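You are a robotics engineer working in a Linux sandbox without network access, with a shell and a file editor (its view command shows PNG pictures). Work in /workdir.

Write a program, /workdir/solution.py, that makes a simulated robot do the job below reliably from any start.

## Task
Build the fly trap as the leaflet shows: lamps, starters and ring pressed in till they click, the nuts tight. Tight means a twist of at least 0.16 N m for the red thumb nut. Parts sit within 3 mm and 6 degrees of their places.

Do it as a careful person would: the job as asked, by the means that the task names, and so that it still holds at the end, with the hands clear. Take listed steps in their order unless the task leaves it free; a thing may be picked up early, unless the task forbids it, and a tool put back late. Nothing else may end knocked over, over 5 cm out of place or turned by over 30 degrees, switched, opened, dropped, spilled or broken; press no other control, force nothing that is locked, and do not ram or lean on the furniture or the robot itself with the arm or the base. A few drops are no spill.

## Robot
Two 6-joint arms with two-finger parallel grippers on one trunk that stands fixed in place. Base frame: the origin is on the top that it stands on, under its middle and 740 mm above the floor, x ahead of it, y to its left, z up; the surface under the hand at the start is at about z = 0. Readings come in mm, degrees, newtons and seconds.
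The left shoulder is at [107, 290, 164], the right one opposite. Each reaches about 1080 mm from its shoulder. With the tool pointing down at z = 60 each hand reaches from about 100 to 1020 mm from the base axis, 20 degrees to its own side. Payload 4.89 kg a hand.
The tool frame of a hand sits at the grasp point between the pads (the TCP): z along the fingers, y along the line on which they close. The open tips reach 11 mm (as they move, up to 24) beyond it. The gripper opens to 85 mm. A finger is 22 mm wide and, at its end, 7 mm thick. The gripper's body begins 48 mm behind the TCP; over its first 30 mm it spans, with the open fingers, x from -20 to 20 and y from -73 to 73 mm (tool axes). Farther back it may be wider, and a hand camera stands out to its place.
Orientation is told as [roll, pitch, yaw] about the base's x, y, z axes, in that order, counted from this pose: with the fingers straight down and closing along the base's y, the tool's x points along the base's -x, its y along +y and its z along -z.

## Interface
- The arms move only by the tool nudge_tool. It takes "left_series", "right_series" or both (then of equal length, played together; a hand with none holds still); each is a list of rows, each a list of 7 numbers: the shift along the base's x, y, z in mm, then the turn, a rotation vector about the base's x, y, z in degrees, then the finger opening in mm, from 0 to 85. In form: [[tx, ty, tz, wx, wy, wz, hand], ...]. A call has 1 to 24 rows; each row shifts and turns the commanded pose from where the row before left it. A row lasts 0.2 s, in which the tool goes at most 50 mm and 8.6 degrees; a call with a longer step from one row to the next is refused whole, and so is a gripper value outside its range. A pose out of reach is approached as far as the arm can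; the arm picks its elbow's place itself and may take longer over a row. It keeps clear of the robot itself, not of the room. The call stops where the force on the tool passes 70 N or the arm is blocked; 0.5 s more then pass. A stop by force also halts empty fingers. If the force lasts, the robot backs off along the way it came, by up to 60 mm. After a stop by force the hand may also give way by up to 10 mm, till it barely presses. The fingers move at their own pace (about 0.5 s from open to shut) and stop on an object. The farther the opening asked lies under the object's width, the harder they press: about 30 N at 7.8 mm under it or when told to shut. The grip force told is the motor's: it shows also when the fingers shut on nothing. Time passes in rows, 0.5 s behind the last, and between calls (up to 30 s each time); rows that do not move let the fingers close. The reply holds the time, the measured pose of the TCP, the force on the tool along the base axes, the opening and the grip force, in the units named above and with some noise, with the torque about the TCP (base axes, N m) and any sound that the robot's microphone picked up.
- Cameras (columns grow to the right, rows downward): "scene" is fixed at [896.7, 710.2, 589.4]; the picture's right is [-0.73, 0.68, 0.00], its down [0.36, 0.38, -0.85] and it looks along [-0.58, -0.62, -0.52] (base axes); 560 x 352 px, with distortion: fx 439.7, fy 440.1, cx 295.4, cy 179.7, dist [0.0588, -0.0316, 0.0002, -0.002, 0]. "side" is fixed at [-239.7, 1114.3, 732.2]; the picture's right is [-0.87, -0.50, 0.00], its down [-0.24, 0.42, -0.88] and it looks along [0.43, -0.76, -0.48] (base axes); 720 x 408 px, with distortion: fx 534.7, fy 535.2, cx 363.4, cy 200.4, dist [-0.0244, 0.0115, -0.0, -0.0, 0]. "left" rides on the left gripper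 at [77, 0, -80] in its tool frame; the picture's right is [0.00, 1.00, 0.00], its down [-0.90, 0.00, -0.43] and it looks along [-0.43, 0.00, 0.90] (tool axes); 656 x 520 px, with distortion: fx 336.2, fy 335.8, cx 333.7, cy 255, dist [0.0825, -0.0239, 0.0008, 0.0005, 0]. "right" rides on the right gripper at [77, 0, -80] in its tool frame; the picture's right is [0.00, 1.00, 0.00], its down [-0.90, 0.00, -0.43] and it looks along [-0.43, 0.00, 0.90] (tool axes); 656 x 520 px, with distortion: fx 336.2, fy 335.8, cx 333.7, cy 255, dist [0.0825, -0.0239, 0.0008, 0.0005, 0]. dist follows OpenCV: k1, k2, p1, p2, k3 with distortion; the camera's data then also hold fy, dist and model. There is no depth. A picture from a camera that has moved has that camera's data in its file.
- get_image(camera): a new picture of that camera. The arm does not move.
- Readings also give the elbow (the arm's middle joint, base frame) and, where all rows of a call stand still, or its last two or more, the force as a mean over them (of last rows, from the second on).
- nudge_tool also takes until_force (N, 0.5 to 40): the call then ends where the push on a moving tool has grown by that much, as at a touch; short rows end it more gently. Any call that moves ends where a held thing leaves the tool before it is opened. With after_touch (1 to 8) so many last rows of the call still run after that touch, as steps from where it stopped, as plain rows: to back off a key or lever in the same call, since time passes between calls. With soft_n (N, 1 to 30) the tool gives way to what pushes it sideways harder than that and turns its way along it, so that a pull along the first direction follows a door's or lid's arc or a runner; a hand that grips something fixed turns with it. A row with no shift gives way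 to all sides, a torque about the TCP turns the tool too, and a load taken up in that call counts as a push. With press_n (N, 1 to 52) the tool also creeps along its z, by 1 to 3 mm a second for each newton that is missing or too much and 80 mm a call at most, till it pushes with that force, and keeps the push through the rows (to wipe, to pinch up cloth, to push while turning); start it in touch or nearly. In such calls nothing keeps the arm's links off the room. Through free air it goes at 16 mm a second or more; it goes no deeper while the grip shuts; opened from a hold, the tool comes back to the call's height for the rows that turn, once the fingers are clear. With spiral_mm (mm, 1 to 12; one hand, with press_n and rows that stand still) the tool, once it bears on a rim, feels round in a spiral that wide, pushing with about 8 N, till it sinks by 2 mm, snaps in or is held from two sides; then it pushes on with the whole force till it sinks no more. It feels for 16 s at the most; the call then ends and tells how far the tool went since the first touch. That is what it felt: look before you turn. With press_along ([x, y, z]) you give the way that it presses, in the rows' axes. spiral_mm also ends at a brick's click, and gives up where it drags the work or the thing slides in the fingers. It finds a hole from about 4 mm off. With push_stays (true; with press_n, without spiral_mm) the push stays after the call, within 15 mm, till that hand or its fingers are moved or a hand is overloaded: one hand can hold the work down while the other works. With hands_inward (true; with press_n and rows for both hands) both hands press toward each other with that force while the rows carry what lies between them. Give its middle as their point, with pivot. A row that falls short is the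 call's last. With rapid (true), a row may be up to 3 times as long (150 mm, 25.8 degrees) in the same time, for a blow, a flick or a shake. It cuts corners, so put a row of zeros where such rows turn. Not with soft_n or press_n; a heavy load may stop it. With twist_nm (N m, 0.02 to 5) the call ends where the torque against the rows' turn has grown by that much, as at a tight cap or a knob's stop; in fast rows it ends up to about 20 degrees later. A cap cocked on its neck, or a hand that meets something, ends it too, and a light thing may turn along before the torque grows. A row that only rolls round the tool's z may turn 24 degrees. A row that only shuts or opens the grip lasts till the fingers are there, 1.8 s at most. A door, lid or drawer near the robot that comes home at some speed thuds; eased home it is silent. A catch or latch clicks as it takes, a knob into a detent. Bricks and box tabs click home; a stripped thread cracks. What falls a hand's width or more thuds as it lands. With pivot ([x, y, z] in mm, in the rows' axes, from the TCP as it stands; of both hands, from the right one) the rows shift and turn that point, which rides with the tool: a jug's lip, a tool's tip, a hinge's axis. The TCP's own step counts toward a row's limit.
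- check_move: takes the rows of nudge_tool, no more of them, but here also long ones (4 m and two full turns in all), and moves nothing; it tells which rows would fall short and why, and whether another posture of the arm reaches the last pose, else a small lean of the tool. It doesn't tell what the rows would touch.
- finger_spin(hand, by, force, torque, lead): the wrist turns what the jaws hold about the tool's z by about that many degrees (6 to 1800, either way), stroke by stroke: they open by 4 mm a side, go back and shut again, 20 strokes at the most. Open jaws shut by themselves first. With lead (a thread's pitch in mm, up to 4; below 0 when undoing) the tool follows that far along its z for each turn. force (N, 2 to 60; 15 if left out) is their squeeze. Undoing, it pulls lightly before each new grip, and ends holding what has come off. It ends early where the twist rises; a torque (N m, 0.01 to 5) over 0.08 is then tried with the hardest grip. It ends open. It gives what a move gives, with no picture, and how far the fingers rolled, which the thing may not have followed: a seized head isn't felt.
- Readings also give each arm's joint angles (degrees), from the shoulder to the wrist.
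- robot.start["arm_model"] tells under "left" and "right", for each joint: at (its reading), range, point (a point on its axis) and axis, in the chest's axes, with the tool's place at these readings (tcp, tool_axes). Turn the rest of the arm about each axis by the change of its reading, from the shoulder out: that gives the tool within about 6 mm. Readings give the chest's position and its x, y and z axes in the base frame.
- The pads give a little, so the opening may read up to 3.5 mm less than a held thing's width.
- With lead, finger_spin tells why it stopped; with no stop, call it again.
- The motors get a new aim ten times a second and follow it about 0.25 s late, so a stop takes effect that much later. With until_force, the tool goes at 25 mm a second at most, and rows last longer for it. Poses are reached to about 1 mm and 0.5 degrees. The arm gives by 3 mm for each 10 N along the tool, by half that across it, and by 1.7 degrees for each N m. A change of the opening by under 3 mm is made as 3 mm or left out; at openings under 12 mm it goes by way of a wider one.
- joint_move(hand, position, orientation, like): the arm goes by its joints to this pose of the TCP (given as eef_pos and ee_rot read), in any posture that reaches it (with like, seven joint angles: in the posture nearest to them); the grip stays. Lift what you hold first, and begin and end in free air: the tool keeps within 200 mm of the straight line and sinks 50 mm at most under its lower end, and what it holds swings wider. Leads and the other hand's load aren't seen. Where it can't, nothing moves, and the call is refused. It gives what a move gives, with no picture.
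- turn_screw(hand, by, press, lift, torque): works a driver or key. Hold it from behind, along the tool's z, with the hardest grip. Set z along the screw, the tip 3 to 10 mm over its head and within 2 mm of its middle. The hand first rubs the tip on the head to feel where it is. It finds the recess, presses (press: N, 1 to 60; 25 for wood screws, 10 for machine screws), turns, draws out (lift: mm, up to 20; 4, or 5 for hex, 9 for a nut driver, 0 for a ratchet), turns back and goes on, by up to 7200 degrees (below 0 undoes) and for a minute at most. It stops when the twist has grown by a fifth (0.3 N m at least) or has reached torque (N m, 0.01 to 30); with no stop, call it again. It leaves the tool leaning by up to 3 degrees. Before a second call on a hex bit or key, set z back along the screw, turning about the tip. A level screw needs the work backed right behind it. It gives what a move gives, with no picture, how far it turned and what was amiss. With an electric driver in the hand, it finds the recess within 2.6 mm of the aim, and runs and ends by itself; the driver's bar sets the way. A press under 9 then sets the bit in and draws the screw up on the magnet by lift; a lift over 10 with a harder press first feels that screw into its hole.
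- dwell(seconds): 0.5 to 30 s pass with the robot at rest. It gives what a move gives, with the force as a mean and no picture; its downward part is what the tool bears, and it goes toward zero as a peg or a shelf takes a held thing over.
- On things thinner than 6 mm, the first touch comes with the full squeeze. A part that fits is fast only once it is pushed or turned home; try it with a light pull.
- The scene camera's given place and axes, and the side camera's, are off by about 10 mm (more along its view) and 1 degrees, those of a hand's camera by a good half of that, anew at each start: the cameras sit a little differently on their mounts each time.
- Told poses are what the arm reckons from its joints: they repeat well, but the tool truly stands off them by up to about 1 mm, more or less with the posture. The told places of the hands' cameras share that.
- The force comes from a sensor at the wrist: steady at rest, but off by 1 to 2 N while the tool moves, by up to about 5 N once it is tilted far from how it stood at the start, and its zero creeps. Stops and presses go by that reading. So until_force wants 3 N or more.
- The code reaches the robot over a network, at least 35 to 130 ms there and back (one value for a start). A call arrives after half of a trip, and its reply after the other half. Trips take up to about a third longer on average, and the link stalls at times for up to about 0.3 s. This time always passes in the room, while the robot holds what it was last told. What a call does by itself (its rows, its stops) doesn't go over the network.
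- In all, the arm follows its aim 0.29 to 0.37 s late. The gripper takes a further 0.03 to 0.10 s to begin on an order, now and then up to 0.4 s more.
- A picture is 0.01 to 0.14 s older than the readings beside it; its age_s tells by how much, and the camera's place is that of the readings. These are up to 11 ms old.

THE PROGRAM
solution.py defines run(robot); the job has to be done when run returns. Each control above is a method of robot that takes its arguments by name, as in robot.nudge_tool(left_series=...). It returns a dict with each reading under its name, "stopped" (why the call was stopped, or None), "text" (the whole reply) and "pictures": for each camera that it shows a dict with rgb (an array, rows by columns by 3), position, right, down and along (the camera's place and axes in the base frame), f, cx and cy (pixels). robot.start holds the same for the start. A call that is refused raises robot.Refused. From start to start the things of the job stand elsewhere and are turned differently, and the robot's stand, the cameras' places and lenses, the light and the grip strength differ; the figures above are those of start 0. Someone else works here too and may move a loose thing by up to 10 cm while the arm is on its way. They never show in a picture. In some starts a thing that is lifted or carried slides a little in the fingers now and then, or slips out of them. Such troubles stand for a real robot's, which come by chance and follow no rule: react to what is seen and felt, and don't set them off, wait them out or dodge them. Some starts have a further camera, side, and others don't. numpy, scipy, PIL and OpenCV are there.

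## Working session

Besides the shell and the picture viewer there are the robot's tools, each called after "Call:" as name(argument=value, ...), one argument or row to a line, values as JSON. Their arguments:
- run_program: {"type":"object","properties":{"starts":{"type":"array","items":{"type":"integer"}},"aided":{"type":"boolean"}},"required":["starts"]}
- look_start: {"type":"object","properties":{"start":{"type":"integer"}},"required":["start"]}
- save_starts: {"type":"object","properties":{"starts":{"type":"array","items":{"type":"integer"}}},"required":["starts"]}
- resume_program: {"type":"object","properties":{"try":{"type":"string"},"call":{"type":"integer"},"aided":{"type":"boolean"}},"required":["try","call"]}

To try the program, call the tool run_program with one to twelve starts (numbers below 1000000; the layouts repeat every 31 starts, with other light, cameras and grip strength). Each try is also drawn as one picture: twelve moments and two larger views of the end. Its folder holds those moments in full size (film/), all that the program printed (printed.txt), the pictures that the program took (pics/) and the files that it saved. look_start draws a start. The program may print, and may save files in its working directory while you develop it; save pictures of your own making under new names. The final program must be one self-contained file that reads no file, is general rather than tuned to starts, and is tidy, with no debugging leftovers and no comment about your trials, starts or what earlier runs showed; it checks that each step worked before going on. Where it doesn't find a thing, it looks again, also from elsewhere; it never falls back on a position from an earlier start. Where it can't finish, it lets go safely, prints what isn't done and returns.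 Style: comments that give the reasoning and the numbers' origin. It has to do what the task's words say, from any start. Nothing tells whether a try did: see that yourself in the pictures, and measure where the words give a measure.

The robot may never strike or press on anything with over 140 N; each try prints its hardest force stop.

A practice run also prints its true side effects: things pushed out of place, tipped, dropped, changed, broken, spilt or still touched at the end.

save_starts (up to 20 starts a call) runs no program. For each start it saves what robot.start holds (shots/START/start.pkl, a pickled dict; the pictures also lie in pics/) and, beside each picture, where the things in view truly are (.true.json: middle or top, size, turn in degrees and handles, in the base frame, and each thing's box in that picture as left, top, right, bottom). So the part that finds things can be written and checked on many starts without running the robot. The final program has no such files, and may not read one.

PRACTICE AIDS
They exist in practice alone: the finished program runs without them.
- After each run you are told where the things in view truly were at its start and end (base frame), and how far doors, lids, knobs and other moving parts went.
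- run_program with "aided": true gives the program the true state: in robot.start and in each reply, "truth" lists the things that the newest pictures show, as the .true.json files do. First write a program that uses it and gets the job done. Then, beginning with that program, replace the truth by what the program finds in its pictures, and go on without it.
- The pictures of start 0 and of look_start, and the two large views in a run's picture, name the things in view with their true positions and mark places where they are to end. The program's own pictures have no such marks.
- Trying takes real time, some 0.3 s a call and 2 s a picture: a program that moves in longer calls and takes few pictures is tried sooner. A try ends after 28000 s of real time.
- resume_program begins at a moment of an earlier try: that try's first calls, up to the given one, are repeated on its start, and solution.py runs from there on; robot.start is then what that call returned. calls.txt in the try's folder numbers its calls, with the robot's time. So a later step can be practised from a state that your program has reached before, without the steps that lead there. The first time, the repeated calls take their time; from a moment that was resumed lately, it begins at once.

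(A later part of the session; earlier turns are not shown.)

```bash
cd /workdir && cat src/l_seating.py src/m_clearing.py
```

```text
# ----------------------------------------------------------------------------
# Putting a part in its place
# ----------------------------------------------------------------------------
POST_FOOT = DECK - 4
ROOF_LEVEL = POST_FOOT + 112
PITCH = 1.0     # mm, of the M6 rods
PROUD = 4.5     # mm: the touch tells that a part is home; a look from afar, which errs by 2 mm, backs that up
TIGHT = 0.25    # N m: the 0.16 asked for, plus twice what the wrist's reading may be off


class Seat:
    """A part's place in the base's frame. It comes in against `away`, first meets the trap `entry` mm out,
    and slides freely until it `bears` that far out: on its seat, on a catch or on the thread."""

    def __init__(self, kind, pose, entry, away=Z, clicks=False):
        self.kind, self.pose, self.entry, self.away, self.clicks = kind, pose, entry, away, clicks
        self.bears = 7.0 if kind == "nut" else 1.4 if clicks else 0.1

    def out(self, distance):
        """The shift from the place to this far out. The tray rides in the middle of its 3 mm of headroom."""
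        return frame(self.away * distance + Z * (1.5 if self.kind == "tray" else 0))


# In the leaflet's order.
SEATS = ([Seat("tray", shift(-29.5, 0, 6), 80.5, away=-X)]
         + [Seat("lamp", shift(SOCKET_X, y, DECK - 10), 10, clicks=True) for y in (LAMP_Y, -LAMP_Y)]
         + [Seat("starter", shift(SOCKET_X, y, DECK - 8), 8, clicks=True) for y in (STARTER_Y, -STARTER_Y)]
         + [Seat("card", shift(SLOT_X, 0, DECK - 12), 12)]
         + [Seat("post", shift(x, y, POST_FOOT), ROD_TOP - POST_FOOT) for x, y in RODS]
         + [Seat("wide grille", shift(x, 0, DECK), ROOF_LEVEL - DECK) for x in (53, -53)]
         + [Seat("narrow grille", shift(0, y, DECK) @ turn(z=90), ROOF_LEVEL - DECK) for y in (93, -93)]
         + [Seat("roof", shift(z=ROOF_LEVEL), ROD_TOP - ROOF_LEVEL)]
         + [Seat("nut", shift(x, y, ROOF_LEVEL + 4), ROD_TOP - ROOF_LEVEL - 4) for x, y in RODS]
         + [Seat("ring", shift(z=ROOF_LEVEL + 24 - 13.8), 13.8, clicks=True)])


def ways_in(shop, arm, thing, seat, grip, opening):
    """The seat's pose in each of its alike turns that this grip can bring the part to, best first."""
    space, blinds = shop.space(arm, [thing], other_gives_way=True), shop.blinds([thing])
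    ways = []
    for place in (seat.pose @ alike for alike in turned_alike(seat.kind)):
        poses = [shop.base.pose @ seat.out(out) @ place for out in np.linspace(0, seat.entry + SLIP + 10, 6)]
        tools = [pose @ inv(grip) for pose in poses]
        gap = space.least_gap(arm.sign, tools, empty_hand(opening), 4)
        if gap > 1:
            hidden = blinds.hide((tools[-2] @ MOUNT)[:3, 3], thing.shape.boxes.at(poses[-2]).corners()).any(0).mean()
            roll = abs(Posture.reaching(arm.sign, tools[0]).joints[5])
            ways.append((3 * hidden + roll / 100 - gap / 2, len(ways), place))
    return [place for _, _, place in sorted(ways)]


def hover(shop, arm, seat):
    """Carries the part to outside its place; returns that place and whether the other arm watches."""
    thing = arm.held
    places = ways_in(shop, arm, thing, seat, arm.grip, arm.hold.opening)
    if not places:
        raise NoWay(f"the {thing.kind} can't be put in as it is held")
    place = places[0]

    def tool_at(out, lift=0.0):
        return shop.base.pose @ shift(z=lift) @ seat.out(out) @ place @ inv(arm.grip)

    # The first stop is far enough out for a part that has slid in the fingers on the way.
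    far = (seat.entry + 10, SLIP + 10) if thing.kind == "tray" else (seat.entry + SLIP + 10, 0)
    shop.travel(arm, tool_at(*far), then=[tool_at(0)])
    near = shop.base.pose @ seat.out(seat.entry + 4) @ place
    tools = [arm.tool, tool_at(seat.entry), tool_at(0)]
    return place, post_watcher(shop, arm, thing.shape.boxes.at(near).corners(), tools)


def still_out(shop, arm, seat):
    """How far the held part has yet to go."""
    return (apply(inv(shop.base.pose), arm.held.pose[:3, 3]) - seat.pose[:3, 3]) @ seat.away


def advance(shop, arm, seat, to, force, pace):
    """Goes straight on from where the tool is until the part is `to` mm out; tells whether it met something."""
    way = shop.base.pose[:3, :3] @ seat.away * (to - still_out(shop, arm, seat))
    return still_out(shop, arm, seat) > to + 0.3 and arm.feel(frame(way) @ arm.aim, force, pace)


def tap_offsets(seat, count):
    """Sideways offsets that wind outward from nothing like a sunflower's seeds, to 2 mm at the 25th.
    A panel is tried across its slot with each end on its own; the roof is also turned a little."""
    a, b = 0.4 * math.sqrt(count) * np.array([math.cos(2.4 * count), math.sin(2.4 * count)])
    third = 0.25 * math.sqrt(count) * math.sin(1.7 * count)
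    reach = norm(SHAPES[seat.kind].boxes.halves[0, :2])
    if seat.kind == "tray":
        return shift(0, a, third / 2)
    if seat.kind == "card" or seat.kind.endswith("grille"):
        return shift(a, third) @ turn(z=math.degrees(0.7 * b / reach))
    return shift(a, b) @ turn(z=math.degrees(third / max(reach, 40)))


def slide_home(shop, arm, seat, place):
    """Slides the part in until it bears. Where it catches before that, it is lifted and tapped down a little to
    one side. Taps of under 4 N neither push the light trap about much nor turn a panel in the fingers."""
    middle, aside, deepest, misses = seat.pose, seat.pose, math.inf, 0
    while misses < 14:
        inside, free = still_out(shop, arm, seat) < seat.entry - 1.2, arm.force
        force = 3.5 + (min(misses, 3) + 6 * seat.clicks) * inside
        # A stop comes 0.3 s late, so the tool creeps wherever it may meet something.
        stages = [(seat.entry - 6, force, 0.7), (seat.bears + 7, force + 2, 4), (seat.bears - 5, force + 2, 1)]
        for to, limit, pace in stages if seat.entry > 16 else [(seat.bears - 5, force, 0.7)]:
            if advance(shop, arm, seat, to, limit, pace):
                break
        caught = still_out(shop, arm, seat)
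        # A plug that is half in can only be resting on its catch.
        if caught < (seat.entry / 2 if seat.clicks else seat.bears + 1.4):
            return
        if caught < deepest - 2:
            middle, deepest, misses = aside, caught, 0
        # A chamfer pushes the part toward the hole; under 1.5 N that is lost in the sensor's noise.
        push = shop.base.pose[:3, :3].T @ (arm.force - free)
        push -= seat.away * (push @ seat.away)
        if norm(push) > 1.5:
            middle = aside = frame(0.5 * unit(push)) @ aside
        else:
            aside = middle @ tap_offsets(seat, misses)
        misses += 1
        arm.glide(shop.base.pose @ seat.out(caught + 1.5) @ aside @ inv(seat.pose) @ place @ inv(arm.grip), 4)
    raise Trouble(f"the {seat.kind} does not go in")


def press_home(shop, arm, seat):
    """Tells whether the catch snapped, which takes 14 to 20 N. The arm gives by 1 mm for each 3 N, so it aims
    well past the place."""
    for force in (24, 32, 40):
        if "snap" not in arm.sounds:
            advance(shop, arm, seat, -4 - force / 2.5, force, 1)
    return "snap" in arm.sounds


def let_go(arm, back=50.0):
    arm.held = None
    arm.open_to(arm.hold.opening)
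    arm.glide(backed(arm.tool, back), 10)


def take_again(shop, arm, thing):
    """Grips a part that stands in its seat, squarely from above."""
    hold = min(holds_from_above(thing.kind), key=lambda hold: 200 * hold.cost + effort(arm.tool, hold.tool(thing)))
    arm.asked = hold.opening
    shop.travel(arm, hold.tool(thing, 45))
    grasp(arm, thing, hold)


def tighten(shop, arm):
    """Spins a nut that sits on its rod down the six turns to the roof. Tells whether it is tight: the wrist has met
    the twist, and another try from a fresh grip has gained nothing."""
    nut = arm.held
    if angle_between(arm.tool[:3, 2], -Z) > 3:    # the wrist only spins about its own axis
        let_go(arm)
        nut.pose = frame(nut.pose[:3, 3]) @ turn(z=heading(arm.tool[:3, 1]))
        take_again(shop, arm, nut)
    arm.held = None
    for _ in range(6):
        reply = arm.call("finger_spin", hand=arm.name, by=1800, lead=PITCH, force=15, torque=TIGHT)
        arm.aim, why = arm.tool, reply["stopped"] or ""
        if why and ("twist" not in why or reply["fingers rolled"] < 20):
            return "twist" in why
    return False


def look_at_seat(shop, arm, thing, seat, place, watched):
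    """How far out of its place the part stands, now that the hand has left it. In doubt, other sides are tried."""
    def further_looks():
        for azimuth in (30, -120, 150, -60):
            shot = close_look(shop, thing.boxes().corners(), [azimuth, azimuth + 30], (35, 20), (280, 350), [thing])
            if shot:
                place_trap(shop, shot)
                yield [shot]

    for shots in itertools.chain([sight(shop, arm, watched)], further_looks()):
        meant, best, best_share = shop.base.pose @ place, None, 0.45
        for out in (0, 4, 8):
            thing.pose = shop.base.pose @ frame(seat.away * out) @ place
            fit = fit_resting(thing, shots, shop.blinds([thing]).grown(-0.3), sigma=(2, 2, 2, 1.5, 1.5, 3))
            off = step_between(meant, thing.pose)
            out = off[:3] @ meant[:3, :3] @ place[:3, :3].T @ seat.away
            if fit.share > best_share and fit.count >= 12 and norm(off[:3]) < abs(out) + 2 and norm(off[3:]) < 4.5:
                best, best_share = out, fit.share + 0.1
        thing.pose = shop.base.pose @ frame(seat.away * (best or 0.0)) @ place
        if best is not None:
            return best
    raise Gone(thing, "does not sit in its place")


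def put_in(shop, arm, seat):
    """Brings the held part home, lets go and checks it. One that still stands proud is gripped again."""
    thing = arm.held
    place, watched = hover(shop, arm, seat)
    arm.sounds = ""
    for attempt in range(3):
        try:
            if attempt:
                take_again(shop, arm, thing)
            else:
                line_up(shop, arm, seat.out(seat.entry + (10 if thing.kind == "tray" else 4)) @ place, watched)
            slide_home(shop, arm, seat, place)
            fast = tighten(shop, arm) if seat.kind == "nut" else not seat.clicks or press_home(shop, arm, seat)
        except Gone as gone:
            if gone.thing is not thing:
                raise
            fast = False    # it slipped, and may well have dropped into its place
        let_go(arm)
        if look_at_seat(shop, arm, thing, seat, place, watched and not attempt) < PROUD and fast:
            thing.pose, thing.support = shop.base.pose @ place, shop.base
            return
    raise Lost(f"the {seat.kind} does not go home")
# ----------------------------------------------------------------------------
# Making room, and finding what has strayed
# ----------------------------------------------------------------------------
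# What the tray and the fingers on its handle sweep in front of the base.
LANE = Boxes.spanning((-166, -70, -50, 50, 0, 30), (-205, -166, -32, 32, 0, 30))
# The room that the finished trap takes.
TRAP = Boxes.spanning((-72, 72, -112, 112, 0, 180))
# Around the arms' feet and the mast's, where few holds are in reach.
FEET = Boxes.spanning((-100, 190, 290, 550, 0, 50), (-100, 190, -550, -290, 0, 50), (-100, 110, -110, 110, 0, 50))


def loose(shop, kind=None):
    """The things that aren't built in, or those of one kind."""
    return [thing for thing in shop.things if shop.base not in (thing, thing.support) and kind in (None, thing.kind)]


def spots_near(shop, thing, pose, room, reserved, yaws=(0,), cell=20):
    """Poses on the table around this one, nearest first, where the thing has so much room on all sides."""
    taken = sum((other.boxes() for other in shop.standing([thing])), MAST + reserved)
    columns = np.vstack([arm.posture.balls(0, 1) for arm in shop.arms])
    middle = apply(pose @ inv(thing.pose), thing.middle())
    steps = cell * np.arange(-15, 16)
    for dx, dy in sorted(itertools.product(steps, steps), key=lambda step: math.hypot(*step)):
        if 60 < middle[0] + dx < TABLE_FAR - 60 and 80 < middle[1] + dy - shop.wall < TABLE_WIDTH - 80:
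            for yaw in yaws:
                spot = moved_about(middle, (dx, dy, 0, 0, 0, yaw)) @ pose
                boxes = thing.shape.boxes.at(spot)
                if boxes.gap(taken, room + 1) >= room and boxes.gap_to_balls(columns) >= room:
                    yield spot


def ways_down(shop, arm, thing, spots, grip, opening):
    """(spot, tool poses over it, on it and away) for each of these spots that the hand has room at."""
    space, hand = shop.space(arm, [thing], other_gives_way=True, top=-5.0), empty_hand(opening)
    for spot in spots:
        tool = spot @ inv(grip)
        way = [shift(z=30) @ tool, tool, backed(tool, STAND_OFF)]
        if all(space.gap(Posture.reaching(arm.sign, pose), hand, 4) > 2 for pose in way):
            yield spot, way


def pick_to_carry(shop, thing, spots):
    return pick(shop, thing, holds_for_carrying,
                lambda arm, hold: any(ways_down(shop, arm, thing, spots, inv(hold.pose), hold.opening)))


def set_down(shop, arm, spots):
    """Sets the held thing down on the first of these spots that the hand can get to."""
    thing = arm.held
    for spot, way in ways_down(shop, arm, thing, spots, arm.grip, arm.hold.opening):
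        try:
            shop.travel(arm, way[0], then=way[1:])
        except NoWay:
            continue
        arm.glide(shift(z=18) @ way[1], 8)
        arm.feel(shift(z=-3) @ way[1], 4, 1.5)
        let_go(arm)
        thing.pose, thing.rested, thing.support = spot, spot, None
        return
    raise NoWay(f"there is no spot to set the {thing.kind} down")


def within_grasp(shop, thing, move=np.zeros(3)):
    """Whether a hand could get hold of the thing after this shift."""
    start, thing.pose = thing.pose, frame(move) @ thing.pose
    possible = any(plan_pick(shop, thing, holds_for_carrying(thing), lambda arm, hold: True))
    thing.pose = start
    return possible


def ways_out(shop, thing, reserved):
    """Straight shifts along the table that bring a thing into the open, best first."""
    others = sum((other.boxes() for other in shop.standing([thing])), MAST)
    others += Boxes.spanning((-900, 1500, -1200, shop.wall, 0, 1500))
    columns, middle = np.vstack([arm.posture.balls(0, 1) for arm in shop.arms]), thing.middle()

    def room(move):
        boxes = thing.boxes().at(frame(move))
        return min(boxes.gap(others, 60), boxes.gap_to_balls(columns) / 2)

    moves = [turn(z=angle)[:3, 0] * length for angle in range(0, 360, 15) for length in (40, 80, 120)]
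    moves = [move for move in moves if TABLE_NEAR + 90 < middle[0] + move[0] < TABLE_FAR - 60
             and middle[1] + move[1] < shop.wall + TABLE_WIDTH - 80
             and min(room(part * move) for part in (0.25, 0.5, 0.75, 1)) > min(room(0 * move), 3) - 0.5]
    moves.sort(key=lambda move: norm(move) / 8 - min(room(move), 2 * thing.boxes().at(frame(move)).gap(reserved)))
    return [move for move in moves if within_grasp(shop, thing, move)] or moves


def behind(thing, along):
    """Tool poses with the shut fingers, which are 14 mm thick, low on the table and 4 mm behind the thing."""
    middle = thing.middle() * [1, 1, 0] + 7 * Z
    spot = middle + along * (((thing.boxes().corners() - middle) @ along).min() - 18)
    return [hold.pose for hold in holds_around(spot, Z, along, 0, 9, LEANS, plays=[0], room=7)]


def on_top(thing, along):
    """Tool poses with the shut fingertips on the thing."""
    spot = np.r_[thing.middle()[:2], thing.boxes().corners()[:, 2].max()]
    return [hold.pose for lean, angle in itertools.product(LEANS[:5], (0, 90, 45, -45))
            for hold in holds_around(spot, Z, apply(turn(z=angle), along), 0, 0, [lean], plays=[0])]


def slide_out(shop, thing, reserved):
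    """Slides a thing that leaves the fingers no room into the open. They push it from behind, or where they don't
    fit there, press on it and draw it along."""
    spaces = {arm: shop.space(arm, [thing], other_gives_way=True, top=-5.0) for arm in shop.arms}
    arms = sorted(shop.arms, key=lambda arm: -arm.sign * thing.middle()[1])
    for contacts, move, arm in itertools.product((behind, on_top), ways_out(shop, thing, reserved), arms):
        for start in contacts(thing, unit(move)):
            end = frame(move + 8 * unit(move)) @ start
            way = [start, frame(move / 2) @ start, end, backed(end, STAND_OFF), backed(start, STAND_OFF)]
            if all(foot_room(pose, 0) > 92 and spaces[arm].gap(Posture.reaching(arm.sign, pose), empty_hand(0), 4) > 2
                   for pose in way):
                arm.asked = 0.0
                try:
                    shop.travel(arm, way[-1], then=way[:-1])
                except NoWay:
                    break
                arm.glide(backed(start, 20))
                if contacts is on_top:
                    arm.feel(shift(z=-8) @ start, 4, 1.5)
                    arm.follow([[arm.aim, frame(move) @ arm.aim]], 4, press_n=5, press_along=[0, 0, -1])
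                elif not arm.feel(start, 6, 4):
                    arm.feel(end, 8, 4)
                shop.moved(thing, frame((arm.tool - start)[:3, 3] * [1, 1, 0]))
                arm.glide(frame(-5 * unit(move)) @ backed(arm.tool, STAND_OFF), 10)
                return
    raise NoWay(f"the {thing.kind} can't be got out from where it lies")


def move_aside(shop, thing, reserved, will_do=lambda: True):
    """Brings a thing to a free spot outside what is reserved, such that `will_do` holds with it lying there."""
    def does(spot):
        thing.pose = spot
        return will_do()

    start, yaws = thing.pose, (0,) if thing.kind == "block" else (0, 60, -60, 120, -120, 180)
    roomy = list(itertools.islice(spots_near(shop, thing, start, 35, reserved + FEET, yaws, 45), 1, 600, 5))
    spots = list(itertools.islice(filter(does, roomy), 18)) or roomy
    thing.pose = start
    try:
        arm = pick_to_carry(shop, thing, spots)
    except NoWay:
        slide_out(shop, thing, reserved)
        find_again(shop, thing)
        return
    set_down(shop, arm, itertools.chain(spots, roomy, spots_near(shop, thing, start, 20, reserved)))


def relocate(shop, thing, shots, area):
    """Finds a thing anew in these shots, and moves its load along; tells whether it turned up somewhere else."""
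    known = [other for other in shop.things if thing not in (other, other.support)]
    for found in find(thing.kind, 1, shots, known, area) if thing.kind in LOOKS else ():
        alike = [found.pose] + [found.pose @ turn(z=180)] * thing.kind.endswith("board")
        pose = min(alike, key=lambda pose: effort(pose, thing.pose))
        if effort(pose, thing.pose) > 4:
            shop.moved(thing, pose @ inv(thing.pose))
            thing.support = None
            return True
    return False


def find_again(shop, thing):
    """Looks for a thing that has moved: first around where it was last known, then all over the table.
    It may have dropped back to where it was picked up, or have gone along with its rack."""
    x, y = thing.middle()[:2]
    nearby = (close_look(shop, [(x, y, 60)], [azimuth, azimuth + 45, azimuth - 45], (10, 25), (380, 460),
                         [thing, thing.support, *shop.load_of(thing.support or thing)]) for azimuth in (0, 90, -90))
    shots, thing.pose = [], thing.rested
    for shot in filter(None, itertools.chain(nearby, (view(shop, arm, eye) for arm, eye in lookouts(shop)))):
        shots.append(shot)
        area = (x - 200, x + 200, y - 200, y + 200) if len(shots) < 3 else shop.table()
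        if look_again(shop, thing, shot, 0.7) or any(relocate(shop, sought, shots, area)
                                                     for sought in (thing, thing.support) if sought):
            return
    raise Lost(f"the {thing.kind} is nowhere to be seen")
```

```bash
cd /workdir && cat src/n_job.py dev/hook.py dev/main.py dev/args.py dev/build.py; ls dev
```

```text
# ----------------------------------------------------------------------------
# The job
# ----------------------------------------------------------------------------
TRIES = 12


def label_up(shop, starter):
    """A starter's outline is the same either way up; its top end is the one with the white print."""
    for end, outward in ((36, 1), (0, -1)):
        facing = heading(-outward * starter.pose[:3, 2])
        spots = np.vstack([circle(radius, end, count=round(10 * radius)) for radius in np.arange(0.5, 8, 0.5)])
        shot = close_look(shop, apply(starter.pose, spots[::40]), [facing, facing + 25, facing - 25], (50, 40, 30),
                          (190, 240, 300), [starter])
        if shot:
            if not look_again(shop, starter, shot):
                raise Gone(starter, "is not where it was")
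            colours = shot.colours(shot.project(apply(starter.pose, spots))[None])[0]
            # Red over green is about 0.4 on the bare green, and 0.75 on the print.
            paleness = colours[:, 0] / np.maximum(colours[:, 1], 0.02)
            if (np.percentile(paleness, 97) - np.median(paleness) > 0.12) != (end > 0):
                starter.pose = starter.pose @ shift(z=36) @ turn(y=180)
            return
    raise NoWay("neither end of the starter can be seen")


def how_to_take(shop, thing, seat):
    """The holds and the test that picking needs: a standing part goes straight in, a lying one changes hands."""
    if is_upright(thing):
        return (lambda part: holds_from_above(part.kind),
                lambda arm, hold: ways_in(shop, arm, thing, seat, inv(hold.pose), hold.opening))

    def can_be_passed(arm, hold):
        plan = plan_handover(shop, arm, thing, inv(hold.pose), hold.width)
        return plan and ways_in(shop, arm.other, thing, seat, inv(plan[1].pose), plan[1].opening)

    return holds_for_passing, can_be_passed


def take(shop, seat):
    """Picks up a part for this seat and returns the arm. If none can be taken as it lies, one is moved first."""
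    parts = sorted(loose(shop, seat.kind), key=lambda part: len(part.tried) // 2)
    for thing in parts:
        try:
            if thing.kind == "starter":
                label_up(shop, thing)
            return pick(shop, thing, *how_to_take(shop, thing, seat))
        except NoWay:
            continue

    def can_be_taken():
        holds_for, suits = how_to_take(shop, parts[0], seat)
        return any(plan_pick(shop, parts[0], [hold for hold in holds_for(parts[0]) if hold.cost < 1.5], suits))

    move_aside(shop, parts[0], LANE.at(shop.base.pose), can_be_taken)
    raise Trouble(f"the {seat.kind} had to be moved first")


def make_room(shop):
    """Moves what lies in the tray's way, and the last parts where the finished trap would shut them in."""
    lane, trap = LANE.at(shop.base.pose), TRAP.at(shop.base.pose)
    for thing in loose(shop):
        shop.unseen = trap
        shut_in = thing.kind in ("nut", "ring") and thing.boxes().gap(trap) < 40 and not within_grasp(shop, thing)
        shop.unseen = Boxes()
        if shut_in or (thing.kind in ("lamp", "starter", "nut", "ring", "block") and thing.boxes().gap(lane) < 1):
            move_aside(shop, thing, lane + trap.grown(20))


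def holder(shop):
    return next((arm for arm in shop.arms if arm.held), None)


def can_go_in(shop, arm, seat):
    """Whether to go on with the part as it is held. One from a rack wouldn't stand on the table anyway."""
    return arm.held.kind == seat.kind and arm.hold.for_fitting and bool(
        arm.held.support or ways_in(shop, arm, arm.held, seat, arm.grip, arm.hold.opening))


def build_in(shop, seat):
    """Takes the step up from whatever state an earlier try left."""
    arm = holder(shop)
    if arm and not can_go_in(shop, arm, seat):
        set_down(shop, arm, spots_near(shop, arm.held, arm.held.rested, 20, LANE.at(shop.base.pose)))
        arm = None
    if not arm:
        if seat.kind == "tray":
            make_room(shop)
        arm = take(shop, seat)
    if not arm.hold.for_fitting:
        arm = hand_over(shop, arm)
    put_in(shop, arm, seat)


def put_back(shop, block, home):
    """The wooden block is no part of the trap, so it ends where it stood, or as near as the tray's handle lets it."""
    arm = holder(shop)
    if not arm and norm(block.pose[:2, 3] - home[:2, 3]) < 30:
        return
    alike = [home @ turn(z=angle) for angle in range(0, 360, 90)]
    home = min(alike, key=lambda pose: norm(rotation_between(pose, block.pose)))
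    spots = list(itertools.islice(spots_near(shop, block, home, 4, Boxes(), cell=5), 60))
    set_down(shop, arm or pick_to_carry(shop, block, spots[:20]), spots)


def draw_back(shop, arm, seat):
    """After a trouble: out of the seat and off whatever the hand is close to, gently, so that it can travel again."""
    if arm.held and arm.held.kind == seat.kind:
        out = still_out(shop, arm, seat)
        line = apply(shop.base.pose, seat.pose[:3, 3] + out * seat.away)
        if out < seat.entry + 12 and norm(arm.held.pose[:3, 3] - line) < 15:
            arm.feel(frame(shop.base.pose[:3, :3] @ seat.away * (seat.entry + 15 - out)) @ arm.aim, 6, 4)
    for _ in range(3):
        space = shop.space(arm)
        if space.gap(arm.posture, arm.body()) > 3:
            return
        ways = [backed(arm.tool, 25), shift(z=25) @ arm.tool]
        arm.feel(max(ways, key=lambda way: space.gap(Posture.reaching(arm.sign, way), arm.body())), 10, 4)


def insist(shop, seat, step, *arguments):
    """Runs a step until it works. After a trouble the hands draw back, and what has strayed is looked for."""
    strayed = None
    for shop.setbacks in range(TRIES + 1):
        try:
            for arm in shop.arms * bool(shop.setbacks):
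                draw_back(shop, arm, seat)
            if shop.setbacks == TRIES:
                break
            if strayed:
                find_again(shop, strayed)
                strayed = None
            return step(shop, *arguments)
        except Trouble as trouble:
            print(f"{seat.kind}: {trouble}")
            strayed = trouble.thing if isinstance(trouble, Gone) else strayed
    raise Lost(f"the {seat.kind} did not go in within {TRIES} tries")


def clear_hands(shop):
    """Sets down what a hand still holds and lifts both arms out of the way."""
    for arm in shop.arms:
        try:
            if arm.held:
                lowest = arm.held.boxes().corners()[:, 2].min()
                spots = spots_near(shop, arm.held, shift(z=-lowest) @ arm.held.pose, 20, Boxes())
                set_down(shop, arm, itertools.chain([arm.held.rested], itertools.islice(spots, 0, 400, 10)))
            shop.park(arm)
        except Trouble as trouble:
            print(f"the {arm.name} hand could not be cleared: {trouble}")


def run(robot):
    shop, done = Workshop(robot), 0
    try:
        try:
            survey(shop)
        except Trouble as trouble:    # something may have been moved meanwhile
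            print(f"survey: {trouble}")
            survey(shop)
        homes = [(block, block.pose) for block in loose(shop, "block")]
        for seat in SEATS:
            insist(shop, seat, build_in, seat)
            done += 1
            for block, home in homes * (seat.kind == "tray"):
                insist(shop, seat, put_back, block, home)
        print("The fly trap is built.")
    except (Trouble, Lost) as trouble:
        print(f"Stopped: {trouble}. Not done: {', '.join(seat.kind for seat in SEATS[done:])}.")
    clear_hands(shop)
# ---- development hook (not part of the final program) ----
import pickle as _pk, time as _tm, traceback as _tb, os as _os
np.set_printoptions(precision=2,suppress=True,linewidth=170)
class Rec:
    """Wraps the robot: counts calls and records replies."""
    def __init__(s,robot,n=0):
        s._r=robot; s.start=robot.start; s.Refused=robot.Refused; s.n=n; s.t=robot.start['time']; s.f=open('calls.pkl','wb'); s.last={k:v for k,v in robot.start.items() if k not in ('pictures','truth')}
        _pk.dump(('start',{}, {k:v for k,v in robot.start.items() if k!='pictures'}),s.f)
    def __getattr__(s,name):
        if name.startswith('__'): raise AttributeError(name)
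        fn=getattr(s._r,name)
        def call(**kw):
            s.n+=1
            r=fn(**kw); s.t=r.get('time',s.t); q=dict(r)
            if r.get('pictures'):
                q['pictures']={c:{k:v for k,v in p.items() if k!='rgb'} for c,p in r['pictures'].items()}
                for c,p in r['pictures'].items(): cv2.imwrite(f'c{s.n:04d}_{c}.png',p['rgb'][...,::-1])
            if 'left_eef_pos' in q: s.last={k:v for k,v in q.items() if k not in ('pictures','truth')}
            _pk.dump((name,kw,q),s.f); s.f.flush()
            return r
        return call
    def __getstate__(s): return {}
REC=None
def log(*a):
    print(f'[{REC.n} {REC.t:.0f}s]',*a,flush=True)
_LOG=None
def log(*a):
    global _LOG
    _LOG=_LOG or open('log.txt','w')
    print(f'[{REC.n} {REC.t:.0f}s c{_tm.process_time():.0f}]',*a,file=_LOG,flush=True)
_look=Arm.look
SHOTS=[]
def _look2(self):
    s=_look(self); s.n=REC.n
    SHOTS.append((REC.n,self.name,s.tool,s.opening,s.robot.middles,s.robot.halves,s.robot.axes))
    _pk.dump(SHOTS,open('shots.pkl','wb')); return s
Arm.look=_look2
_fit=Fit.__init__
def _fit2(self,jobs,sigma,sweep=None,start=None):
    _fit(self,jobs,sigma,sweep,start)
    if VERBOSE: log('   fit',[getattr(j[0],'n',None) for j in jobs],np.array(self.shares),self.count,self.values)
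VERBOSE=True
Fit.__init__=_fit2
def save_state(shop,name):
    for a in shop.arms: a.robot=None
    st=dict(n=REC.n,reply=REC.last,wall=shop.wall,things=[dict(kind=t.kind,pose=t.pose,rested=t.rested,support=shop.things.index(t.support) if t.support in shop.things else None) for t in shop.things],
            arms=[dict(fix=a.camera_fix,asked=a.asked,grip=a.grip,held=shop.things.index(a.held) if a.held else None,hold=getattr(a,'hold',None).__dict__ if a.held else None) for a in shop.arms])
    for a in shop.arms: a.robot=REC
    _pk.dump(st,open(f'state_{name}.pkl','wb')); log('STATE',name,REC.n)
def load_state(robot,path):
    global REC
    st=_pk.load(open('/workdir/runs/'+path,'rb')); REC=Rec(robot,st['n']); shop=Workshop(REC); shop.wall=st['wall']; shop.unseen=Boxes()
    for d in st['things']:
        t=Thing(d['kind'],d['pose']); t.__dict__.update(d); shop.things.append(t)
    shop.base=[t for t in shop.things if t.kind=='base'][0]
    for t in shop.things: t.support=shop.base if getattr(t,'on_base',None) is not None else None if t.support is None else shop.things[t.support]
    for a,d in zip(shop.arms,st['arms']):
        a.camera_fix,a.asked,a.grip=d['fix'],d['asked'],d['grip']
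        if d['held'] is not None: a.held=shop.things[d['held']]; a.hold=Hold.__new__(Hold); a.hold.__dict__.update(d['hold'])
    return shop
def _overlay(fit):
    ims={}
    for t in fit.trace(2.0):
        s=t.shot; at,w=t.edges(1.3); k=id(s)
        if k not in ims: ims[k]=cv2.resize(np.clip(s.rgb**0.7*130,0,255).astype(np.uint8)[...,::-1],None,fx=1.5,fy=1.5,interpolation=cv2.INTER_CUBIC)
        for p,o,ww in zip(t.start,at,w):
            q=((p+0.5)*1.5-0.5)*8; cv2.circle(ims[k],(int(q[0]),int(q[1])),7,(0,255,0) if abs(o)<1 and ww>0.25 else (0,0,255),-1,cv2.LINE_AA,3)
    return np.hstack(list(ims.values()))
import sys as _sys
def _fit2(self,jobs,sigma,sweep=None,start=None):
    _fit(self,jobs,sigma,sweep,start)
    f=_sys._getframe(1); who=f.f_code.co_name; up=f.f_back.f_code.co_name
    if up in ('find','<genexpr>') or who=='calibrate' or not VERBOSE: return
    log('   ',who,'<',up,sorted({getattr(j[0],'n',0) for j in jobs}),np.array(self.shares),self.count,self.values[:6],round(self.evidence))
    if self.count: cv2.imwrite(f'f{REC.n:04d}_{who}_{getattr(jobs[0][0],"n",0)}.jpg',_overlay(self))
Fit.__init__=_fit2
_call=Arm.call
_SKIP=('time','left_','right_','chest','left joints','right joints','head pan','stops so far')
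def _call2(self,control,**kw):
    r=_call(self,control,**kw)
    extra=[l for l in r['text'].split('\n') if l and not l.startswith(_SKIP)]
    extra=[l.replace("the force on the tool changed by as much as was asked; the commanded pose now lies on the row's line, as far along as the tool got",'touch') for l in extra]
    extra=[l[:70] for l in extra]
    if control=='finger_spin': extra+=[r.get('fingers rolled'),self.torque[2],self.tool[2,3]]
    if extra and not (len(extra)==1 and str(extra[0]).endswith('touch')): log('  >',self.name,control,extra)
    return r
Arm.call=_call2
def rel(shop,arm):
    p=inv(shop.base.pose)@arm.tool@arm.grip
    return np.r_[p[:3,3],Rotation.from_matrix(p[:3,:3]).as_rotvec(degrees=True)]
def guarded(fn):
    def run(robot):
        try: fn(robot)
        except Exception: log(_tb.format_exc()[-700:])
    return run
def of(shop,kind): return [t for t in shop.things if t.kind==kind and t.support is not shop.base]
def F(shop,arm): return shop.base.pose[:3,:3].T@arm.force
def say(shop,arm,tag=''): log(tag,rel(shop,arm),'F',F(shop,arm),'T',arm.torque,'op',arm.opening)
def probe(shop,arm,way,force=3,pace=0.5,back=True,tag='probe'):
    start=arm.aim; d=shop.base.pose[:3,:3]@np.array(way,float)
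    hit=arm.feel(frame(d)@arm.aim,force,pace); arm.nudge(np.zeros((3,6))); say(shop,arm,f'{tag} {way} hit={hit}')
    if back: arm.glide(start,4)
    return hit
def truth(cam,*names):
    r=REC.get_image(camera=cam.name if hasattr(cam,'name') else cam)
    for t in r.get('truth',[]):
        if any(n in t['name'] for n in names): log('   TRUE',[v for k,v in t.items() if 'box' not in k])
def traced(name,after=None):
    fn=globals()[name]
    def wrapper(*a,**k):
        r=fn(*a,**k)
        if after: after(r,*a)
        return r
    globals()[name]=wrapper
traced('advance',lambda r,shop,arm,seat,to,force,pace: r is not False and r is not np.False_ and log(f'   stop on way to {to:.0f}: out {still_out(shop,arm,seat):.1f}',rel(shop,arm),'F',F(shop,arm)))
traced('hover',lambda r,shop,arm,seat: log('  hover',arm.name,'watched',r[1],rel(shop,arm)))
traced('pick',lambda arm,shop,thing,*a: log('  picked',arm.name,arm.opening,'cost',round(arm.hold.cost,1),'F',arm.force))
def sides(shop,arm,d=3):
    for w in ((d,0,0),(-d,0,0),(0,d,0),(0,-d,0)): probe(shop,arm,w,3,0.4)
def curve(shop,arm,n,step=1.0,limit=40):
    for k in range(n):
        arm.sounds=''; arm.nudge([np.r_[0,0,-step,0,0,0]]+[np.zeros(6)]*2); say(shop,arm,'curve')
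        if arm.force[2]>limit: break
# dev main: the real run(), logged; SPIN=False leaves the nuts loose on the rods; FROM resumes a state
_run=run
def print(*a,**k):
    if k.get('file'): return __import__('builtins').print(*a,**k)
    log('PRINT',*a); __import__('builtins').print(*a)
_insist=insist
def insist(shop,seat,step,*a):
    global SHOP; SHOP=shop
    k=SEATS.index(seat); log('SEAT',k,seat.kind,step.__name__,'real',round(_tm.time()-T0))
    if k>=LAST: raise Lost('dev stop')
    if step.__name__=='build_in': save_state(shop,f'before{k}')
    if SPIN=='check' and seat.kind=='ring':
        for nut in [t for t in shop.things if t.kind=='nut'][:4]:
            try:
                arm=min(shop.arms,key=lambda a:norm(a.tool[:3,3]-nut.pose[:3,3])); nut.pose=frame(nut.pose[:3,3])@turn(z=heading(arm.tool[:3,1]))
                take_again(shop,arm,nut); arm.held=None; t0=arm.tool
                for _ in range(8):
                    arm.nudge([[0,0,0,0,0,-2],[0]*6,[0]*6]); log('   twist',round(rotation_between(t0,arm.tool)[2],1),arm.torque[2],arm.opening)
                    if abs(arm.torque[2])>0.24: break
                let_go(arm)
            except Trouble as e: log('check failed',e)
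    def logged(*b):
        try: return step(*b)
        except Trouble:
            log(' / '.join(f'{f.name}:{f.lineno}' for f in _tb.extract_tb(_sys.exc_info()[2])[1:])); save_state(shop,f'trouble{REC.n}'); raise
    return _insist(shop,seat,logged,*a)
_survey=survey
def survey(shop):
    _survey(shop); log('wall',shop.wall,'base',shop.base.pose[:3,3],heading(shop.base.pose[:3,0]))
    for t in shop.things[1:]:
        if t.kind in KIT or 'board' in t.kind: log('  ',t.kind,t.middle().round())
traced('look_at_seat',lambda r,*a: log(f'  seat out {r:.1f}'))
traced('find_again',lambda r,shop,t: log('  found',t.kind,t.middle(),t.pose[2,:3]))
traced('set_down',lambda r,shop,arm,*a: log('  set down',arm.name,arm.tool[:3,3]))
traced('slide_out',lambda r,shop,t,*a: log('  pushed',t.kind,t.middle()))
traced('hand_over',lambda r,shop,*a: log('  handed to',r.name,r.opening))
if not SPIN:
    def tighten(shop,arm): return True
    _las=look_at_seat
    def look_at_seat(shop,arm,thing,seat,*a): return _las(shop,arm,thing,seat,*a)-7*(seat.kind=='nut')
T0=_tm.time()
def run(robot):
    global REC,SEATS
    try:
        if FROM:
            shop=load_state(robot,FROM)
            try:
                for seat in SEATS[FIRST:]: insist(shop,seat,build_in,seat)
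            except (Trouble,Lost) as t: print('Stopped',t)
            clear_hands(shop)
        else:
            REC=Rec(robot); _run(REC)
    except Exception: log(_tb.format_exc()[-1500:]); print('CRASH')
    log('END real',round(_tm.time()-T0))
FROM,FIRST,LAST,SPIN=None,0,99,'check'
#!/usr/bin/env python3
"""build.py [dev_main.py]  -> solution.py ; with an argument, the dev hook and that main are appended."""
import glob,sys
parts=[open(f).read().rstrip('\n') for f in sorted(glob.glob('/workdir/src/*.py'))]
if len(sys.argv)>1:
    parts+=[open('/workdir/dev/hook.py').read()]+[open(f).read() for f in sys.argv[1:]]
open('/workdir/solution.py','w').write('\n\n\n'.join(parts)+'\n')
compile(open('/workdir/solution.py').read(),'solution.py','exec')
print('built',sum(p.count('\n') for p in parts),'lines')
args.py
ba0.py
build.py
c.py
cases.py
dry.py
dryall.py
dv.py
ed.py
feet.py
foot.py
geo.py
hook.py
lib0.py
m1.py
m2.py
m3.py
m4.py
m5.py
m6.py
m7.py
m8.py
main.py
mont.py
ortho.py
rand.py
randpic.py
replay.py
replay2.py
t_find.py
t_find0.py
t_find2.py
top.py
tr.py
why.py
x1.py
x2.py
x3.py
x4.py
x5.py
x6.py
x_body.py
x_flat.py
x_flat2.py
x_flat3.py
x_foot.py
x_push.py
x_self.py
x_survey.py
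```

```bash
cd /workdir && ls runs/030_start33 | grep -v "png\|jpg" ; grep -v "fit_\|STATE\|stop on" runs/030_start33/log.txt | sed -n '/SEAT 15/,$p' | cut -c1-220 | head -120; cat dev/x_flat3.py | head -40
```

```text
calls.pkl
calls.txt
film
log.txt
pics
printed.txt
shots.pkl
solution.py
state_before0.pkl
state_before1.pkl
state_before10.pkl
state_before11.pkl
state_before12.pkl
state_before13.pkl
state_before14.pkl
state_before15.pkl
state_before16.pkl
state_before17.pkl
state_before18.pkl
state_before19.pkl
state_before2.pkl
state_before3.pkl
state_before4.pkl
state_before5.pkl
state_before6.pkl
state_before7.pkl
state_before8.pkl
state_before9.pkl
state_trouble883.pkl
[668 1040s c78] SEAT 15 nut build_in real 2012
[679 1056s c78]   picked left 23.1 cost 0.0 F [-1.7  0.7  0.2]
[683 1065s c79]   hover left watched True [ 52.59  93.64 204.11  -0.16   0.25  90.12]
[695 1139s c80]   > left finger_spin ['fingers rolled: 1060.0', 'strokes: 7', 1060.0, np.float64(0.0), np.float64(189.9)]
[696 1200s c80]   > left finger_spin ['fingers rolled: 900.0', 'strokes: 6', 900.0, np.float64(0.0), np.float64(189.1)]
[697 1232s c80]   > left finger_spin ['fingers rolled: 203.0', 'strokes: 4', 'stopped: the twist at the wrist rose to the torque asked for', 203.0, np.float64(0.0), np.float64(188.5)]
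[698 1243s c80]   > left finger_spin ['fingers rolled: 0.0', 'strokes: 2', 'stopped: the twist at the wrist rose to the torque asked for', 0.0, np.float64(-0.01), np.float64(188.6)]
[704 1249s c81]   seat out 0.5
[704 1249s c81] SEAT 16 nut build_in real 2763
[714 1265s c81]   picked left 24.0 cost 0.0 F [-0.9 -0.1  0.2]
[718 1273s c81]   hover left watched True [ 53.59 -92.16 203.42   0.03  -0.22  60.09]
[730 1346s c83]   > left finger_spin ['fingers rolled: 1050.0', 'strokes: 7', 1050.0, np.float64(-0.01), np.float64(189.4)]
[731 1405s c83]   > left finger_spin ['fingers rolled: 900.0', 'strokes: 6', 900.0, np.float64(0.0), np.float64(186.9)]
[732 1439s c83]   > left finger_spin ['fingers rolled: 228.0', 'strokes: 4', 'stopped: the twist at the wrist rose to the torque asked for', 228.0, np.float64(0.0), np.float64(186.4)]
[733 1450s c83]   > left finger_spin ['fingers rolled: 0.0', 'strokes: 2', 'stopped: the twist at the wrist rose to the torque asked for', 0.0, np.float64(-0.01), np.float64(186.5)]
[739 1456s c83]   seat out 0.3
[739 1456s c83] SEAT 17 nut build_in real 3259
[749 1470s c84]   picked left 23.7 cost 0.0 F [-0.9 -0.1  0.3]
[753 1478s c84]   hover left watched True [-53.64  93.21 203.73  -0.27   0.11 -59.86]
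[765 1551s c85]   > left finger_spin ['fingers rolled: 1040.0', 'strokes: 7', 1040.0, np.float64(-0.01), np.float64(188.9)]
[766 1621s c85]   > left finger_spin ['fingers rolled: 1080.0', 'strokes: 7', 1080.0, np.float64(0.0), np.float64(187.4)]
[767 1643s c85]   > left finger_spin ['fingers rolled: 81.0', 'strokes: 3', 'stopped: the twist at the wrist rose to the torque asked for', 81.0, np.float64(0.0), np.float64(187.1)]
[768 1654s c85]   > left finger_spin ['fingers rolled: 0.0', 'strokes: 2', 'stopped: the twist at the wrist rose to the torque asked for', 0.0, np.float64(-0.01), np.float64(187.0)]
[774 1660s c86]   seat out 0.2
[774 1660s c86] SEAT 18 nut build_in real 3792
[784 1679s c87]   picked right 23.7 cost 1.0 F [ 1.6 -1.8 -0.3]
[790 1691s c87]   hover right watched True [-52.7  -93.5  204.09   0.1   -0.29  -0.11]
[809 1775s c89]   > right finger_spin ['fingers rolled: 1040.0', 'strokes: 7', 1040.0, np.float64(-0.05), np.float64(190.6)]
[810 1844s c89]   > right finger_spin ['fingers rolled: 1080.0', 'strokes: 7', 1080.0, np.float64(-0.05), np.float64(186.5)]
[811 1865s c89]   > right finger_spin ['fingers rolled: 81.0', 'strokes: 3', 'stopped: the twist at the wrist rose to the torque asked for', 81.0, np.float64(-0.05), np.float64(186.8)]
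[812 1877s c89]   > right finger_spin ['fingers rolled: 0.0', 'strokes: 2', 'stopped: the twist at the wrist rose to the torque asked for', 0.0, np.float64(-0.04), np.float64(186.6)]
[818 1883s c90]   seat out 0.1
[818 1883s c90] SEAT 19 ring build_in real 4656
[825 1893s c90]    twist -1.6 0.24 23.7
[826 1894s c90]    twist -3.8 0.26 23.7
[834 1905s c90]    twist -1.7 0.2 24.0
[835 1907s c90]    twist -3.6 0.14 24.0
[836 1908s c90]    twist -5.8 0.19 24.0
[837 1909s c90]    twist -7.6 0.17 24.0
[838 1911s c90]    twist -9.8 0.12 24.0
[839 1912s c90]    twist -11.5 0.26 24.0
[847 1926s c90]    twist -1.5 0.22 24.0
[848 1927s c90]    twist -3.5 0.27 24.0
[856 1938s c90]    twist -1.6 0.16 24.0
[857 1940s c90]    twist -3.9 0.19 24.0
[858 1941s c90]    twist -5.7 0.15 24.0
[859 1942s c90]    twist -8.0 0.15 24.0
[860 1943s c90]    twist -9.9 0.03 23.7
[861 1945s c90]    twist -11.9 0.01 23.7
[862 1946s c90]    twist -14.0 0.07 23.7
[863 1947s c90]    twist -16.0 0.02 23.7
[877 1973s c92]   picked left 33.9 cost 4.2 F [-0.5 -0.9  0. ]
[883 1982s c92]   set down left [285.8 635.2  55.8]
[883 1982s c92] build_in:2324 / take:2291
[883 1982s c92] PRINT ring: the ring had to be moved first
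[892 1993s c92]   picked left 9.9 cost 1.0 F [-0.1 -0.6  0.4]
[908 2022s c93]   handed to right 6.9
[915 2034s c94]   hover right watched True [ -0.03   0.77 210.81  -0.11  -0.02 179.75]
[928 2052s c95]   > right nudge_tool ['heard: snap', 'stopped in row 14 (right hand): touch']
[934 2057s c96]   seat out 0.2
[934 2057s c96] PRINT The fly trap is built.
[938 2065s c96] END real 5143
def run(robot):
    shop=load_state(robot,'030_start15/state_trouble555.pkl')
    try:
        g=[t for t in shop.things if t.kind=='wide grille' and t.support is not shop.base][0]
        g.pose=np.array([[-3.7562260902308795e-05, 0.07041025731659832, 0.9975181172558656, 488.23079144283264], [-0.001012616524184554, 0.9975176038576471, -0.07041025920896035, 253.58589884497894], [-0.999999486598294, -0.0010127480972333598, 3.3829573540167464e-05, 23.53217790917886], [0.0, 0.0, 0.0, 1.0]])
        g.support=None
        arm=shop.left; P=12.83; w=28
        holds=holds_around((0,0,53),X*np.sign(g.pose[2,0]),Y,w,1.5,(0,),plays=(1.75,))
        hold=min(holds,key=lambda h:(inv(g.pose)@h.tool(g)@MOUNT)[2,3])
        arm.asked=hold.opening
        shop.travel(arm,hold.tool(g,60))
        sh=arm.look(); look_again(shop,g,sh)
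        arm.glide(hold.tool(g,10))
        hit=arm.feel(hold.tool(g,-5),5,0.7)
        arm.nudge([[0,0,-1,0,0,0]]+[np.zeros(6)]*2)
        arm.open_to(0)
        arm.held,arm.grip,arm.hold=g,squared(inv(arm.tool)@g.pose,hold),hold
        def tell(tag):
            sh=arm.look(); f=fit_held(arm,[sh],Boxes(),3); log(tag,arm.opening,round(f.share,2),step_between(arm.grip,f.grip))
        tell('closed')
        arm.glide(shift(z=30)@arm.tool,6); tell('30')
        arm.glide(shift(30,0,120)@arm.tool,10); tell('150'); home=arm.aim
        arm.call('dwell',seconds=20); tell('dwelt')
        for tag,t in (('y+45',turn(y=-45)),('x+40',turn(x=40)),('z60',turn(z=60))):
            arm.glide(home@t,15); tell(tag); arm.call('dwell',seconds=15); tell('dwelt'); arm.glide(home,15)
        for d in ((100,0,0),(0,150,0),(0,0,200)):
            for k in range(2): arm.glide(frame(d)@home,FAST); arm.glide(home,FAST)
            tell(d)
    except Exception: log(_tb.format_exc()[-600:])
```

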